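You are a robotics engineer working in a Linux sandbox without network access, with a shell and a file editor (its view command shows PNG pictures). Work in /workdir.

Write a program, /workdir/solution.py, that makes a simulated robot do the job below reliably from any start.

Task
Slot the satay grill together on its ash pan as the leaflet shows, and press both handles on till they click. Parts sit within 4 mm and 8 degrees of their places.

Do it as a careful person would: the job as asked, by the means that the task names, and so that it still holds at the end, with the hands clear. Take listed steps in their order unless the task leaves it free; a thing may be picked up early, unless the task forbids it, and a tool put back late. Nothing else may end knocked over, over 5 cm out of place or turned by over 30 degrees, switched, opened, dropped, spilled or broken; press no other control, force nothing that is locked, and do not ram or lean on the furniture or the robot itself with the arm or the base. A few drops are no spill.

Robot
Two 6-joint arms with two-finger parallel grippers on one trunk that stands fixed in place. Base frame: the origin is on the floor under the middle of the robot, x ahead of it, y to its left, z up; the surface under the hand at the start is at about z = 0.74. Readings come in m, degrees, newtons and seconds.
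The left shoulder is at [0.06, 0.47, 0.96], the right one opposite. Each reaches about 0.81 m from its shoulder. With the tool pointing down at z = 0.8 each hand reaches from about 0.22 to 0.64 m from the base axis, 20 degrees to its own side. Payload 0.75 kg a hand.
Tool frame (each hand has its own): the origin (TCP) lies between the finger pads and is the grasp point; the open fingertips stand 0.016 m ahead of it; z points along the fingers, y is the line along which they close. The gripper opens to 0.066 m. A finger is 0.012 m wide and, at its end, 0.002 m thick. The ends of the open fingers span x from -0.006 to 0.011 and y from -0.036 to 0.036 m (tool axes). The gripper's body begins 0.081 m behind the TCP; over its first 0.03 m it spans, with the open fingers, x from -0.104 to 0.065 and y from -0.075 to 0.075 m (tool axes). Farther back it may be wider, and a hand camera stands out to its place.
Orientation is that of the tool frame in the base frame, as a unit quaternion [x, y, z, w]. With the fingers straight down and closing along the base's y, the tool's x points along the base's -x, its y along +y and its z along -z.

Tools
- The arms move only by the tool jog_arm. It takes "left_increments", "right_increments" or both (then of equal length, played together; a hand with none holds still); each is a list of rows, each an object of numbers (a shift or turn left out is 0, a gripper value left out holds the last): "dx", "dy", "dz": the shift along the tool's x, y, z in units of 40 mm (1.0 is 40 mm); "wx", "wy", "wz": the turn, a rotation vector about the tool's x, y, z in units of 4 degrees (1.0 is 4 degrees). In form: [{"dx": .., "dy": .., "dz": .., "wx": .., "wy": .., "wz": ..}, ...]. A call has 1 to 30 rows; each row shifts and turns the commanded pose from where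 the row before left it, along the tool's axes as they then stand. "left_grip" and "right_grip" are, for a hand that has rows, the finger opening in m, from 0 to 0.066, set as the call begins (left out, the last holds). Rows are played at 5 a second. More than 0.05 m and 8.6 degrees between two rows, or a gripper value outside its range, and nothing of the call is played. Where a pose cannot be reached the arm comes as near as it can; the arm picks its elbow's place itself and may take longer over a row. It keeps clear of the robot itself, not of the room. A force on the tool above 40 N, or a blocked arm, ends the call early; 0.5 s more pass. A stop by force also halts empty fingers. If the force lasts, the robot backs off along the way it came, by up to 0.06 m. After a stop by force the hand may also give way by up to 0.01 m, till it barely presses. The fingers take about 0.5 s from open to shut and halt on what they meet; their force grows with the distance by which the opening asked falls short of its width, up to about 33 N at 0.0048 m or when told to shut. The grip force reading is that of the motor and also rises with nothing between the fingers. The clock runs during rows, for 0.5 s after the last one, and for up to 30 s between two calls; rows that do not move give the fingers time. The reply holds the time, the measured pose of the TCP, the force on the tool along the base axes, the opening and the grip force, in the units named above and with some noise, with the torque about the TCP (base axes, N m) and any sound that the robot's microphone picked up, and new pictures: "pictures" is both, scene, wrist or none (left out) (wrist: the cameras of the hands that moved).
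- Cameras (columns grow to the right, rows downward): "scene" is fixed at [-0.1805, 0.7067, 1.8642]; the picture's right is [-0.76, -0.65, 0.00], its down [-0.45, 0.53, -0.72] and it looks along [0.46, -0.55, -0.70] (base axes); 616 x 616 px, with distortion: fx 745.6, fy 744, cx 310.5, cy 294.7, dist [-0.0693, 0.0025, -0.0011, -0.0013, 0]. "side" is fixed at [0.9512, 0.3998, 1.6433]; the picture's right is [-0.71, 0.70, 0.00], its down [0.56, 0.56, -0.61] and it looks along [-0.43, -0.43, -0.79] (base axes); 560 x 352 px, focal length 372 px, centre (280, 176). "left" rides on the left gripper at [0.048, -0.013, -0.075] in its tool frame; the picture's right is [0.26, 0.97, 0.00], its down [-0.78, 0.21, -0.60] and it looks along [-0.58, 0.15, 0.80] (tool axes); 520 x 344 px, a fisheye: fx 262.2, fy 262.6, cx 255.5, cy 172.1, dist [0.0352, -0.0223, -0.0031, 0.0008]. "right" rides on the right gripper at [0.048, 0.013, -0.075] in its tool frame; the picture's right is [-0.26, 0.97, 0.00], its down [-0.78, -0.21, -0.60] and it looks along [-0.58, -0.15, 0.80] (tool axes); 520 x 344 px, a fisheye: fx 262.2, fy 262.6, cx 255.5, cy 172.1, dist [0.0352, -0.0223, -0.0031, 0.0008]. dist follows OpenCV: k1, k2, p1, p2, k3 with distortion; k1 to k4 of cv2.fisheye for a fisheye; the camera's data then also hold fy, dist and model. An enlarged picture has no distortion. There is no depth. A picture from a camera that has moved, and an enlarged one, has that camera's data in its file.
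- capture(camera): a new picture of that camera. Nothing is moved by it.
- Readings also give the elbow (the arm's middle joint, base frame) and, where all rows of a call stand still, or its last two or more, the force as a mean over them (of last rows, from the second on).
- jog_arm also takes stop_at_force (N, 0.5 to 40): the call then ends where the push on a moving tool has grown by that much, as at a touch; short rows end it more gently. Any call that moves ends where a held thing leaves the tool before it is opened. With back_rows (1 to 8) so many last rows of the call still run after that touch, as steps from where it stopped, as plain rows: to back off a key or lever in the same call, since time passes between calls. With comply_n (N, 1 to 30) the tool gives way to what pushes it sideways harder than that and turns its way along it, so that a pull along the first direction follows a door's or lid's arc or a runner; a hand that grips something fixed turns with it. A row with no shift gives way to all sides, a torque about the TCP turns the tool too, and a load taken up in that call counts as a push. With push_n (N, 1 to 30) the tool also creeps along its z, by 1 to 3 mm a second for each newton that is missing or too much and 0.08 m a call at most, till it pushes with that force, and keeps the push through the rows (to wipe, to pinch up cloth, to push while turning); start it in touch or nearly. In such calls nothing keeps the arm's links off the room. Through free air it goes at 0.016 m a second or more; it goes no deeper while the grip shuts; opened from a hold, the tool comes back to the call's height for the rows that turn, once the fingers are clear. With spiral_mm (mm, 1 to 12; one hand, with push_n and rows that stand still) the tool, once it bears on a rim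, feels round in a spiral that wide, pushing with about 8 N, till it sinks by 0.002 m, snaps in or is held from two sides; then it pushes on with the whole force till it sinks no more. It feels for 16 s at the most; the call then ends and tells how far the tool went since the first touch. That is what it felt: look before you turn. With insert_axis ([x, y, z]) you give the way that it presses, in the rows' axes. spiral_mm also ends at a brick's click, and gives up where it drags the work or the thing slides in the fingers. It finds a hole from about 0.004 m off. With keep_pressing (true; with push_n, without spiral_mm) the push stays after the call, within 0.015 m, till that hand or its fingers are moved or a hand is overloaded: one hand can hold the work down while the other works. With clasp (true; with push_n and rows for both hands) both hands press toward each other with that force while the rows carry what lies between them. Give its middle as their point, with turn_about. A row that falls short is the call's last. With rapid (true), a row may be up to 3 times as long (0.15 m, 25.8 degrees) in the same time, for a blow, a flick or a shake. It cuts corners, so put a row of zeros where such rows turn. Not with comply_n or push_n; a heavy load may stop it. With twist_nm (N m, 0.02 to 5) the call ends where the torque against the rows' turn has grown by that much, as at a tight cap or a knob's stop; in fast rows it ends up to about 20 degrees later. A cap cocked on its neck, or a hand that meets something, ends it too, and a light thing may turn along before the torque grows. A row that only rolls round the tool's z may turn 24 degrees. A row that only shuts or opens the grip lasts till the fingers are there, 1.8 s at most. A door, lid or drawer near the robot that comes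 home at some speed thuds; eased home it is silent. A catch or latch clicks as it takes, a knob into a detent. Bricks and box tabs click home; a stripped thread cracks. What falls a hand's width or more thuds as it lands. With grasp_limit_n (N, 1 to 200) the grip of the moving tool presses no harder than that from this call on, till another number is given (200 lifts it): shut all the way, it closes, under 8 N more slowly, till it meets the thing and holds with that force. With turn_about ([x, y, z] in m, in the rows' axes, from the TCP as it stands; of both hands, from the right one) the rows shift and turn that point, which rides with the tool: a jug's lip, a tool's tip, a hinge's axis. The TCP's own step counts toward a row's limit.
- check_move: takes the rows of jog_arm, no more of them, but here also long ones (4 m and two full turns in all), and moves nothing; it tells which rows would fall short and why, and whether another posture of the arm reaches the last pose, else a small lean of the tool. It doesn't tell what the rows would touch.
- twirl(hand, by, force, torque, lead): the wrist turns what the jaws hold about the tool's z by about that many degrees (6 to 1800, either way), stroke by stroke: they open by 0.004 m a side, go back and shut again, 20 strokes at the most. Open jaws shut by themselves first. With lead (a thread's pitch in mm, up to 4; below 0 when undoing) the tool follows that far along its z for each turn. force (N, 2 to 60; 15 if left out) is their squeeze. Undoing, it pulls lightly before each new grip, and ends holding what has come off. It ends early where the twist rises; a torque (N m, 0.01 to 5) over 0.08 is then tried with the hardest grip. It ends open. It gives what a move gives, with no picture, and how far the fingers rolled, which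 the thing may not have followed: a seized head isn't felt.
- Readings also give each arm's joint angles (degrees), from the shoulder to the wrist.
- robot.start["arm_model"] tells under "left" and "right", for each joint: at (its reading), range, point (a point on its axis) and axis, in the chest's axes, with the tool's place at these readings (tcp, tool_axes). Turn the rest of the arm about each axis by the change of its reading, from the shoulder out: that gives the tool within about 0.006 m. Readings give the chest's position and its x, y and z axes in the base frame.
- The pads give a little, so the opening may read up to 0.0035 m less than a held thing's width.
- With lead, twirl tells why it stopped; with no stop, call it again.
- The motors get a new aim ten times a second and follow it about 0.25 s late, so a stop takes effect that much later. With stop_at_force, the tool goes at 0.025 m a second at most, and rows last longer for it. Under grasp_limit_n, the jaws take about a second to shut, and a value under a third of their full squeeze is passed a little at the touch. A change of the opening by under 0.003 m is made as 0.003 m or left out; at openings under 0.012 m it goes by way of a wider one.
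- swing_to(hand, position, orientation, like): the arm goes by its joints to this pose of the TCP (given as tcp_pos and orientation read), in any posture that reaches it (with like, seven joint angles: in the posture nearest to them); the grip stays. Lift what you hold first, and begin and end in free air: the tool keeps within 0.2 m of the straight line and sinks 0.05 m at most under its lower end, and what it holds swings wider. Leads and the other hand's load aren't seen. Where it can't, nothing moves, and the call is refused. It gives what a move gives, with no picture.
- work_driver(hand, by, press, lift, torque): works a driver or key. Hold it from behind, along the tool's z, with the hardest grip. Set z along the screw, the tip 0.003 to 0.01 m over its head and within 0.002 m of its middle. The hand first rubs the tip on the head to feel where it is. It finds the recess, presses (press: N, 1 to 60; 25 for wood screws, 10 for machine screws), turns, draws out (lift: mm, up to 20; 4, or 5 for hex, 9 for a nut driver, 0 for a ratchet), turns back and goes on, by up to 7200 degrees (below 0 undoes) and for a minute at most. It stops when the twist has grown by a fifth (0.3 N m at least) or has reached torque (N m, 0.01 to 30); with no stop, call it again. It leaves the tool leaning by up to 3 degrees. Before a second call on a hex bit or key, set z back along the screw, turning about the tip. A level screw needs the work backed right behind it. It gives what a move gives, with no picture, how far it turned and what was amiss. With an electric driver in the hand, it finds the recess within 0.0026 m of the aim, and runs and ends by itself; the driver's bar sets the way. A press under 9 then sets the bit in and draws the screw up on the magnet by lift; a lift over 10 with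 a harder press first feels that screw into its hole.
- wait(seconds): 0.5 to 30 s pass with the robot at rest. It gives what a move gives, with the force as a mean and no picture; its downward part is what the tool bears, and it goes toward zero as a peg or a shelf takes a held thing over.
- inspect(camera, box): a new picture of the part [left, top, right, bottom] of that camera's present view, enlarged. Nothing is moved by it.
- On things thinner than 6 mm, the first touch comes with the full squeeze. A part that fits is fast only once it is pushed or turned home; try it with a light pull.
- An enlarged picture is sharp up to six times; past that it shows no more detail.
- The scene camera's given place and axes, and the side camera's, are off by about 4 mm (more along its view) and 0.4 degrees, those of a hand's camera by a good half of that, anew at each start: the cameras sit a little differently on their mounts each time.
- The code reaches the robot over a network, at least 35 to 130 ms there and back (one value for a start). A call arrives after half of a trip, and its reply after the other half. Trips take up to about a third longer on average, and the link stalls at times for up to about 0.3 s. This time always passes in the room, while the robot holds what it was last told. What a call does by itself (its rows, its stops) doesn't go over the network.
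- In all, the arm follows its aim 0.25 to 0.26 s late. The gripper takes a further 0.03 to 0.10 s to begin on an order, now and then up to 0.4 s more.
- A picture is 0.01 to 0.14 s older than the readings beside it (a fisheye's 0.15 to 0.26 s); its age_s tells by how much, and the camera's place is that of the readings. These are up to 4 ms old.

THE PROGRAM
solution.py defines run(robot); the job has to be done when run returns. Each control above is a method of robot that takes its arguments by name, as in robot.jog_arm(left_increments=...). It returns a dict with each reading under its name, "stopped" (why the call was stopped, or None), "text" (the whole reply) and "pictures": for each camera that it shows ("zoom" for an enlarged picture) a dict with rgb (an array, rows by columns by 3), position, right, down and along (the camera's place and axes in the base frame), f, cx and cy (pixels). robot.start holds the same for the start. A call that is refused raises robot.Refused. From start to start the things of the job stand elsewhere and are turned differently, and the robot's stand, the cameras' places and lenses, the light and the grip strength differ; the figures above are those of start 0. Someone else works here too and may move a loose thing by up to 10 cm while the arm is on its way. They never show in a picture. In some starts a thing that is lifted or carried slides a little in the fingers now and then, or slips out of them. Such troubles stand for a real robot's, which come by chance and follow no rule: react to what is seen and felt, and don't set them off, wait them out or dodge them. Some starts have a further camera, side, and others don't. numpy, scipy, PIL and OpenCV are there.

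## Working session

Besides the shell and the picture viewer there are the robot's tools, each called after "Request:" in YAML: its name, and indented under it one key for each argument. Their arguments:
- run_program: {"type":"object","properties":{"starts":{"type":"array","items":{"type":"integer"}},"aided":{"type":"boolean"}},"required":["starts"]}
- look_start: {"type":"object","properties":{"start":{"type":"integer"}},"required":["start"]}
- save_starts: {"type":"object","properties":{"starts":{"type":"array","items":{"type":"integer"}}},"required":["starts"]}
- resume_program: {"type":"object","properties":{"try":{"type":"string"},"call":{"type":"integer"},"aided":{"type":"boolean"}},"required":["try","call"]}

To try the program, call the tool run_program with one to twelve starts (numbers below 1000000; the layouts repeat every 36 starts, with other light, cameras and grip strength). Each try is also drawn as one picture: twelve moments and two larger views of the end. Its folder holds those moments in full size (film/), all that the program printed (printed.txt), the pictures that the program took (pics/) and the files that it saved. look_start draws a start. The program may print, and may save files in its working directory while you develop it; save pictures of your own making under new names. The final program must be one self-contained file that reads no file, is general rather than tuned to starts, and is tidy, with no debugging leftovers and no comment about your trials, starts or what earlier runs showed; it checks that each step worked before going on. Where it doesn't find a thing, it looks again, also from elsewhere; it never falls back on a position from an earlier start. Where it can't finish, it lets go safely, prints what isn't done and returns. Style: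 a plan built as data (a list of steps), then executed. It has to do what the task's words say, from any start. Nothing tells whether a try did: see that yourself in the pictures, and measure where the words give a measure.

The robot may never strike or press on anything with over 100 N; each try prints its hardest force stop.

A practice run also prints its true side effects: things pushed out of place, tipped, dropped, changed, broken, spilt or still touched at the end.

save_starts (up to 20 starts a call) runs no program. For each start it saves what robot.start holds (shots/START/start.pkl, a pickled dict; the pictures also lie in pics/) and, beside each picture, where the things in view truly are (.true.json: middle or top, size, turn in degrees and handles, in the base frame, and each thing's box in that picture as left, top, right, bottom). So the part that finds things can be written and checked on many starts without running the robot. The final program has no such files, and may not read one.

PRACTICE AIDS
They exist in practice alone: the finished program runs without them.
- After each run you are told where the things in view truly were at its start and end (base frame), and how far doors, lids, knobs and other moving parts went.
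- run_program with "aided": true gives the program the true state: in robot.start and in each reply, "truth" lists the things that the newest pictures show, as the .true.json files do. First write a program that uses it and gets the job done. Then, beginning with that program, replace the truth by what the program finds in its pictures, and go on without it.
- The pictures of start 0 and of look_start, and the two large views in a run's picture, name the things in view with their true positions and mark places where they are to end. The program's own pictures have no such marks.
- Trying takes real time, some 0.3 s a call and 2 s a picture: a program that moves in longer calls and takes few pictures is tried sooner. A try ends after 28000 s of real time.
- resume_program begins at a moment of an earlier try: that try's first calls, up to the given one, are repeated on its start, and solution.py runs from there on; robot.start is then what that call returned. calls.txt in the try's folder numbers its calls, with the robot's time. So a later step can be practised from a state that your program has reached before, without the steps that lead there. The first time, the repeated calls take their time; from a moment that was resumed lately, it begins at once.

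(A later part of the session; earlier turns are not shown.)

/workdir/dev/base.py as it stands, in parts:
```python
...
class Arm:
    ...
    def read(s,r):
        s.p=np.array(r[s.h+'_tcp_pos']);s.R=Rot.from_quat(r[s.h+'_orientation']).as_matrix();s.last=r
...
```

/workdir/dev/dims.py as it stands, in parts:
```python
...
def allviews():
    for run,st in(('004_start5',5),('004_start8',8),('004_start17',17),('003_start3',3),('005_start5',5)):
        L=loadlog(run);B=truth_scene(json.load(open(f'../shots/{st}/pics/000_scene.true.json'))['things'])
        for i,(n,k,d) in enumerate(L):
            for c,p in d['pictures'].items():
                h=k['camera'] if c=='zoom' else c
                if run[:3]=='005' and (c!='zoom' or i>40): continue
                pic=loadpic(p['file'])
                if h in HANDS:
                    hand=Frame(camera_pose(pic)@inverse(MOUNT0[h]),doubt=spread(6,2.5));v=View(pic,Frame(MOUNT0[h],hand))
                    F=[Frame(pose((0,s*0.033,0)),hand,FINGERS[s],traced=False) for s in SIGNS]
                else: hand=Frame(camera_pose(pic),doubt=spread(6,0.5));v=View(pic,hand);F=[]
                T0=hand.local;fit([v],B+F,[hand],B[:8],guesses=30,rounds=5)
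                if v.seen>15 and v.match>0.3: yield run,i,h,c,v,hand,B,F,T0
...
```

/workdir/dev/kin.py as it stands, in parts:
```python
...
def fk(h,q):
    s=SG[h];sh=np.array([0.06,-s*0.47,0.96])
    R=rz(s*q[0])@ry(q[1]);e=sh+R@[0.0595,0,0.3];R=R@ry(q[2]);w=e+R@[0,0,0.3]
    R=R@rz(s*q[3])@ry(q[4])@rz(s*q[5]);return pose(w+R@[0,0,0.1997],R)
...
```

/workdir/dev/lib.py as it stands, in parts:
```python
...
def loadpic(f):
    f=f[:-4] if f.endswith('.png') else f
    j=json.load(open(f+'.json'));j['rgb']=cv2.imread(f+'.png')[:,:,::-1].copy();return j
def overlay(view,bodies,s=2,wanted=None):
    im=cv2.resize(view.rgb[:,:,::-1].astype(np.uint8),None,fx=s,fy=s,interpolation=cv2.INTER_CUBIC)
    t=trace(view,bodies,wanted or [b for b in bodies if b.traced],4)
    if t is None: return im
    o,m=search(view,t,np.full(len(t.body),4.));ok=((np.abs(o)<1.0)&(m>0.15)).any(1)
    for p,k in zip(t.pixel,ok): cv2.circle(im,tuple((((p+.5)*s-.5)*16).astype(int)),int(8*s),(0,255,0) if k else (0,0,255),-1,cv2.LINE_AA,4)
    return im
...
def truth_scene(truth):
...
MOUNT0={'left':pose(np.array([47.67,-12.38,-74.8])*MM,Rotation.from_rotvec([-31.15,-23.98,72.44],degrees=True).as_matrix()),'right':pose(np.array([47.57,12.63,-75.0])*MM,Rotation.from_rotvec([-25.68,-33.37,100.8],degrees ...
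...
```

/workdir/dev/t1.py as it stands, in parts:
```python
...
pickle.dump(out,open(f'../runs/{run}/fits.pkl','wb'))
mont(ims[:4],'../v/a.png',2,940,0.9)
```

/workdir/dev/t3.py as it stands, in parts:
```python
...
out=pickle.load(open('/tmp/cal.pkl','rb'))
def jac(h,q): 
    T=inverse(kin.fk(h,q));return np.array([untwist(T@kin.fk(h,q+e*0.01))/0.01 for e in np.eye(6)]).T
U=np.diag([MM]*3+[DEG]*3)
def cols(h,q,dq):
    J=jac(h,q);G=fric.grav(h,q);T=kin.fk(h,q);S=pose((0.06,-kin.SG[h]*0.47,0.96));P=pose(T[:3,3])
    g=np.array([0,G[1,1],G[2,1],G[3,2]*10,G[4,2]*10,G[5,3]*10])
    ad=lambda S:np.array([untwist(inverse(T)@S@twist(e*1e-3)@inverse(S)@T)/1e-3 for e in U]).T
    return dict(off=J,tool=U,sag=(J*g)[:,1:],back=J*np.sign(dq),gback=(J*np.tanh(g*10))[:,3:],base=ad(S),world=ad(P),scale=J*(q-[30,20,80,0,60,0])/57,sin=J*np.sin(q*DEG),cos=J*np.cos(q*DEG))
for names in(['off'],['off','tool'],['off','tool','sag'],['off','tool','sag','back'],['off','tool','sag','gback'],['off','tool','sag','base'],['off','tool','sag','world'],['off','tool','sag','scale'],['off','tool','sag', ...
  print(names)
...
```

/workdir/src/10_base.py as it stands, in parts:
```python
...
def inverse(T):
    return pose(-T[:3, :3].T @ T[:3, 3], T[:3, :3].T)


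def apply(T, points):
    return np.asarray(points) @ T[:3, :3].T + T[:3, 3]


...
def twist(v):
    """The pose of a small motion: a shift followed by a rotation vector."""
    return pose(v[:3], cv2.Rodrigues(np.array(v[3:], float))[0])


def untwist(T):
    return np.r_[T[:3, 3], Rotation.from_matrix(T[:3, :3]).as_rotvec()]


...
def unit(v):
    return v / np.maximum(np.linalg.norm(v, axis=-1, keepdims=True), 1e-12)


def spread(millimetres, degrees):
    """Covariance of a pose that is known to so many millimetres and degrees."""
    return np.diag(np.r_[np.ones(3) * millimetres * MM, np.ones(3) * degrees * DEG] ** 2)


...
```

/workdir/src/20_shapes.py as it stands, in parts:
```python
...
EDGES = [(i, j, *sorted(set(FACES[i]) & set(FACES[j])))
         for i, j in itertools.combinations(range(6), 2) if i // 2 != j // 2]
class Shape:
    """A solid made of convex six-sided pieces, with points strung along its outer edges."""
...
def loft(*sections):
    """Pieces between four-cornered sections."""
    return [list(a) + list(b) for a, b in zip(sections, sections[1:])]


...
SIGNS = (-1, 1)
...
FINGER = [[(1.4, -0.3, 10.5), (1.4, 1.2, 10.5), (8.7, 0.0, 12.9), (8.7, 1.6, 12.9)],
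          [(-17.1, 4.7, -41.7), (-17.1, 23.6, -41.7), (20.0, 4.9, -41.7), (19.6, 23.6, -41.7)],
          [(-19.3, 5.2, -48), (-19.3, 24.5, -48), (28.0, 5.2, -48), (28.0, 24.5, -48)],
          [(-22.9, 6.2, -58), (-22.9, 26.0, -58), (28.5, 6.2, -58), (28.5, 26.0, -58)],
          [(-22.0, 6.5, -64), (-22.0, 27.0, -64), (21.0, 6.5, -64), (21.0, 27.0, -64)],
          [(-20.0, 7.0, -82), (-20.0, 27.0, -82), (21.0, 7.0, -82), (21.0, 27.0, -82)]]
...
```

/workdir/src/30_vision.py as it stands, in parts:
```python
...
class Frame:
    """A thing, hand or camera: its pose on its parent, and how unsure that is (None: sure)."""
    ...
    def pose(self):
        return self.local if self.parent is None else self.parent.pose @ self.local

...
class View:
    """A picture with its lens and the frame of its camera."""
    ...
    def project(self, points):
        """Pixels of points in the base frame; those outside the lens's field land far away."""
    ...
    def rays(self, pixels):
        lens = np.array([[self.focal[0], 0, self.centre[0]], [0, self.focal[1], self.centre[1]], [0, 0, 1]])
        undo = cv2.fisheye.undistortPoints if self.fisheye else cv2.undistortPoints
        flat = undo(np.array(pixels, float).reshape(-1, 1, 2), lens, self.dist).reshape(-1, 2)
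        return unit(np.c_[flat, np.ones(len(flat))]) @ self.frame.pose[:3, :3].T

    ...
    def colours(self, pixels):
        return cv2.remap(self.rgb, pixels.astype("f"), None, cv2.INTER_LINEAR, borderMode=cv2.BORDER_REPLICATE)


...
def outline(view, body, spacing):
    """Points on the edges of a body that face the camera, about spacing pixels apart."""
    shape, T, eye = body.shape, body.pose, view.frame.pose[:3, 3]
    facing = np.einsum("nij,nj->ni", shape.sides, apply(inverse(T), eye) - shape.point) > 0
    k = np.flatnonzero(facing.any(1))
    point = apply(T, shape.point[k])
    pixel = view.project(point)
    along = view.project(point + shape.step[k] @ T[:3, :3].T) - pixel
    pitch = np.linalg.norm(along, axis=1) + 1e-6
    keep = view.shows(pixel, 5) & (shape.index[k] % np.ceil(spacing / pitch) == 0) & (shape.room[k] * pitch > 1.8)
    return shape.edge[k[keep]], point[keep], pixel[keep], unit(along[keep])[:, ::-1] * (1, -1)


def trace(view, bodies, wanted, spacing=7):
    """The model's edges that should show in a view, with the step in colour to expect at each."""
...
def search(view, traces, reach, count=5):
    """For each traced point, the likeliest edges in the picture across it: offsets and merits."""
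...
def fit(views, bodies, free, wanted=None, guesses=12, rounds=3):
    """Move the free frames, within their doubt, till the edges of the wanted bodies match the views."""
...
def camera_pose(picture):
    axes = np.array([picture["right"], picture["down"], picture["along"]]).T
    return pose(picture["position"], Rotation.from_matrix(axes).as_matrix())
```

```bash
cd /workdir/dev
sed -i 's/ stray weight mats nz")/ stray weight")/; s/stray, weight, hits.material\[:, 1:3\], hits.normal\[:, 1:3, 2\])/stray, weight)/' ../src/30_vision.py
sed -i 's/"robot": ((-1.4, -0.35, -0.05), (-1.2, -0.42, -0.05)/"robot": ((-1.35, -0.38, -0.05), (-1.35, -0.38, -0.05)/' ../src/20_shapes.py
cat > t4.py <<'EOF'
from lib import *
import kin,fric
from scipy.optimize import least_squares
src=open('t3.py').read();exec(src[:src.index('for names')])
def corners(p): return np.array([[(p[0],p[1],p[2]),(p[0],p[1]+1.5,p[2]),(p[3],p[4],p[5]),(p[3],p[6],p[5])],[(p[7],p[8],-41.7),(p[7],p[10],-41.7),(p[9],p[8],-41.7),(p[9],p[10],-41.7)]])
p0=np.array([1.4,-0.3,10.5,8.7,0,12.9,1.6,-17.1,4.7,19.8,23.6]);p=p0.copy();S=[]
for k,o in out.items():
    A=[];y=[];W=[]
    for q,dq,T0,T,C,m,_ in o:
        c=cols(k[1],q,dq);A.append(np.hstack([c[n] for n in('off','tool','sag','base')]));y.append(untwist(inverse(kin.fk(k[1],q))@T));W.append(np.linalg.inv(np.linalg.cholesky(C+spread(0.3,0.05))))
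    WA=np.vstack([w@a for w,a in zip(W,A)]);pr=np.r_[[3]*6,3,3,3,.3,.3,.3,2,2,.3,.3,.05,8,8,8,.3,.3,.3];H=WA.T@WA+np.diag(1/pr**2);x=np.linalg.solve(H,WA.T@np.hstack([w@a for w,a in zip(W,y)]))
    print(k,x.round(1));M=twist(U@x[6:12])@MOUNT0[k[1]]
    fs=sorted(glob.glob(f'../runs/{k[0]}/pics/*_{k[1]}.png'));pic=loadpic(fs[0]);pic['rgb']=np.median([loadpic(f)['rgb'] for f in fs],0)
    S.append([M,[(pic,0.066)],np.r_[.4,.4,.5,.08,.08,.3],np.zeros(6)])
S.append([S[0][0],[(loadpic(f'../runs/005_start5/pics/{i:03d}_left'),w) for i,w in((20,.066),(23,.04),(24,.0199),(25,.0079))],S[0][2],np.zeros(6)])
for it in range(5):
    sh={s:Shape(robot=np.array(loft(*corners(p)))*(1,s,1)) for s in SIGNS};sb={s:Shape(robot=np.array(loft(*FINGER[1:]))*(1,s,1)) for s in SIGNS};D=[];ims=[]
    for i,(M,pics,sd,x) in enumerate(S):
        for pic,w in pics:
            v=View(pic,Frame(twist(U@x)@M));B=[Frame(pose((0,s*w/2,0)),None,sh[s]) for s in SIGNS]+[Frame(pose((0,s*w/2,0)),None,sb[s],traced=False) for s in SIGNS]
            t=trace(v,B,B[:2],3);o,m=search(v,t,np.full(len(t.body),[12,6,3,3,3.][it]));ims.append(overlay(v,B,1))
            for n in np.flatnonzero(m[:,0]>0.1):
                s=SIGNS[t.body[n]];l=(t.point[n]*(1,s,1)-[0,w/2,0])/MM;c=corners(p).reshape(8,3)
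                def dist(e):
                    a,b=c[e[2]],c[e[3]];u=(l-a)@(b-a)/((b-a)@(b-a));return np.linalg.norm(a+u*(b-a)-l),u,e[2],e[3]
                D.append((i,s,w,*min(map(dist,EDGES))[2:],*(v.rays(t.pixel[n]+t.across[n]*o[n,0])[0]@v.frame.pose[:3,:3])))
    D=np.array(D)
    def f(z):
        c=corners(z[:11]).reshape(8,3)*MM;Ms=np.array([twist(U@z[11+6*i:17+6*i])@s[0] for i,s in enumerate(S)])[D[:,0].astype(int)]
        P=[(c[D[:,k].astype(int)]+np.outer(D[:,2]/2,Y))*np.c_[D[:,0]*0+1,D[:,1],D[:,0]*0+1]-Ms[:,:3,3] for k in(3,4)]
        return np.r_[(unit(np.cross(*P))*np.einsum('nij,nj->ni',Ms[:,:3,:3],D[:,5:])).sum(1)*262*0.7,(z[:11]-p0)/2,np.concatenate([z[11+6*i:17+6*i]/s[2] for i,s in enumerate(S)])]
    r=least_squares(f,np.r_[p,np.concatenate([s[3] for s in S])],loss='soft_l1');p=r.x[:11]
    for i,s in enumerate(S): s[3]=r.x[11+6*i:17+6*i]
print(p,r.fun[:len(D)].std()/0.7,len(D));print(r.x[11:].reshape(-1,6));print(corners(p).round(2).tolist())
# stiffness
L=pickle.load(open('../runs/005_start5/log.pkl','rb'))[-45:];Q=fric.seq('005_start5','left',0)[-45:];tau=[]
for (n,k,d),s in zip(L,Q):
    R=kin.fk('left',s[1])[:3,:3];tau.append(jac('left',s[1]).T/DEG@np.r_[R.T@d['left_force'],R.T@d['left_ft_torque']])
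tau=np.array(tau);e=np.array([s[0]-s[1] for s in Q])
for j in range(6): c=np.polyfit(e[:,j]*DEG,tau[:,j],1);print(j,c,'zero at',-c[1]/c[0]/DEG,np.std(tau[:,j]-np.polyval(c,e[:,j]*DEG)))
# obstacles
ims=[]
for st in (1,8,9,3):
    d=pickle.load(open(f'../shots/{st}/start.pkl','rb'));B=truth_scene(json.load(open(f'../shots/{st}/pics/000_scene.true.json'))['things']);pic=d['pictures']['scene'];v=View(pic,Frame(camera_pose(pic),doubt=spread(5,0.5)));fit([v],B,[v.frame],B[:8])
    a,b=np.meshgrid(np.arange(-300,600,2.),np.arange(700,-700,-2.));w=v.colours(v.project(apply(B[0].pose,np.stack([a,b,a*0-10],-1)*MM)))[:,:,::-1].astype(np.uint8).copy();w[::50]=255;w[:,::50]=255;ims.append(w)
cv2.imwrite('../v/a.png',np.hstack(ims))
EOF
python3 t4.py
```

```text
('004_start5', 'left') [-0.   0.3 -1.  -0.3 -1.2  0.5 -0.1 -0.2  2.9 -0.1 -0.  -0.   0.  -0.3 -0.  -0.  -0.  -7.9 -2.4 -0.7 -0.1  0.1  0. ]
('004_start5', 'right') [ 1.2  0.2  0.1 -3.8 -2.   1.1 -0.3  2.  -1.6 -0.  -0.2  0.   0.1 -0.6  0.   0.   0.  -5.1  3.1 -2.  -0.1 -0.4  0. ]
('004_start8', 'left') [ 0.1  0.2  0.1 -0.3  1.2 -2.   2.1 -0.3 -0.3 -0.  -0.1  0.   0.1 -0.2 -0.1 -0.   0.   4.5 -0.5  1.1  0.  -0.2 -0. ]
('004_start8', 'right') [ 0.3  0.3  0.1 -0.8 -0.1 -3.1  0.4 -0.4 -1.7 -0.1 -0.1 -0.  -0.   0.4 -0.1  0.  -0.   0.2 -0.1  0.7  0.  -0.2  0. ]
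('004_start17', 'left') [ 1.7  0.3  0.2 -5.3  0.6  2.7  0.3  0.5 -0.6  0.1 -0.  -0.   0.1  0.4 -0.1 -0.  -0.   3.4 -4.2 -0.1  0.4 -0.4 -0. ]
('004_start17', 'right') [-0.6  0.4 -0.1  2.5  1.6  0.3 -2.2  1.4  0.8 -0.1 -0.1  0.   0.1  0.3 -0.   0.1  0.   5.3 -3.5 -1.   0.2 -0.2 -0. ]
[ -2.37   0.43  16.96   8.43  -0.06  16.05   1.98 -22.39   5.79  19.81  27.51] 0.4119657458045698 1226
[[-0.06  0.03 -0.2  -0.01  0.    0.  ]
 [ 0.04  0.05  0.5  -0.01 -0.    0.03]
 [-0.06 -0.   -0.21 -0.   -0.   -0.17]
 [ 0.09 -0.06 -0.48  0.   -0.01  0.04]
 [ 0.06  0.04  0.24 -0.01 -0.    0.24]
 [ 0.08  0.05  0.15 -0.   -0.    0.07]
 [ 0.01  0.12 -0.36 -0.02  0.01  0.05]]
[[[-2.37, 0.43, 16.96], [-2.37, 1.93, 16.96], [8.43, -0.06, 16.05], [8.43, 1.98, 16.05]], [[-22.39, 5.79, -41.7], [-22.39, 27.51, -41.7], [19.81, 5.79, -41.7], [19.81, 27.51, -41.7]]]
0 [-134.27    0.16] zero at 0.06980148304838477 0.7498187352220625
1 [17.66  0.93] zero at -3.018631424073039 1.6151828543782778
2 [-383.9     2.52] zero at 0.3754164824518068 1.4173213060134315
3 [11.4   0.28] zero at -1.4260451575916477 0.22862145894211197
4 [295.31   2.19] zero at -0.4255214010021986 1.8849887550775712
5 [ 3.87 -0.01] zero at 0.12213731025040314 0.030802218658044566
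```

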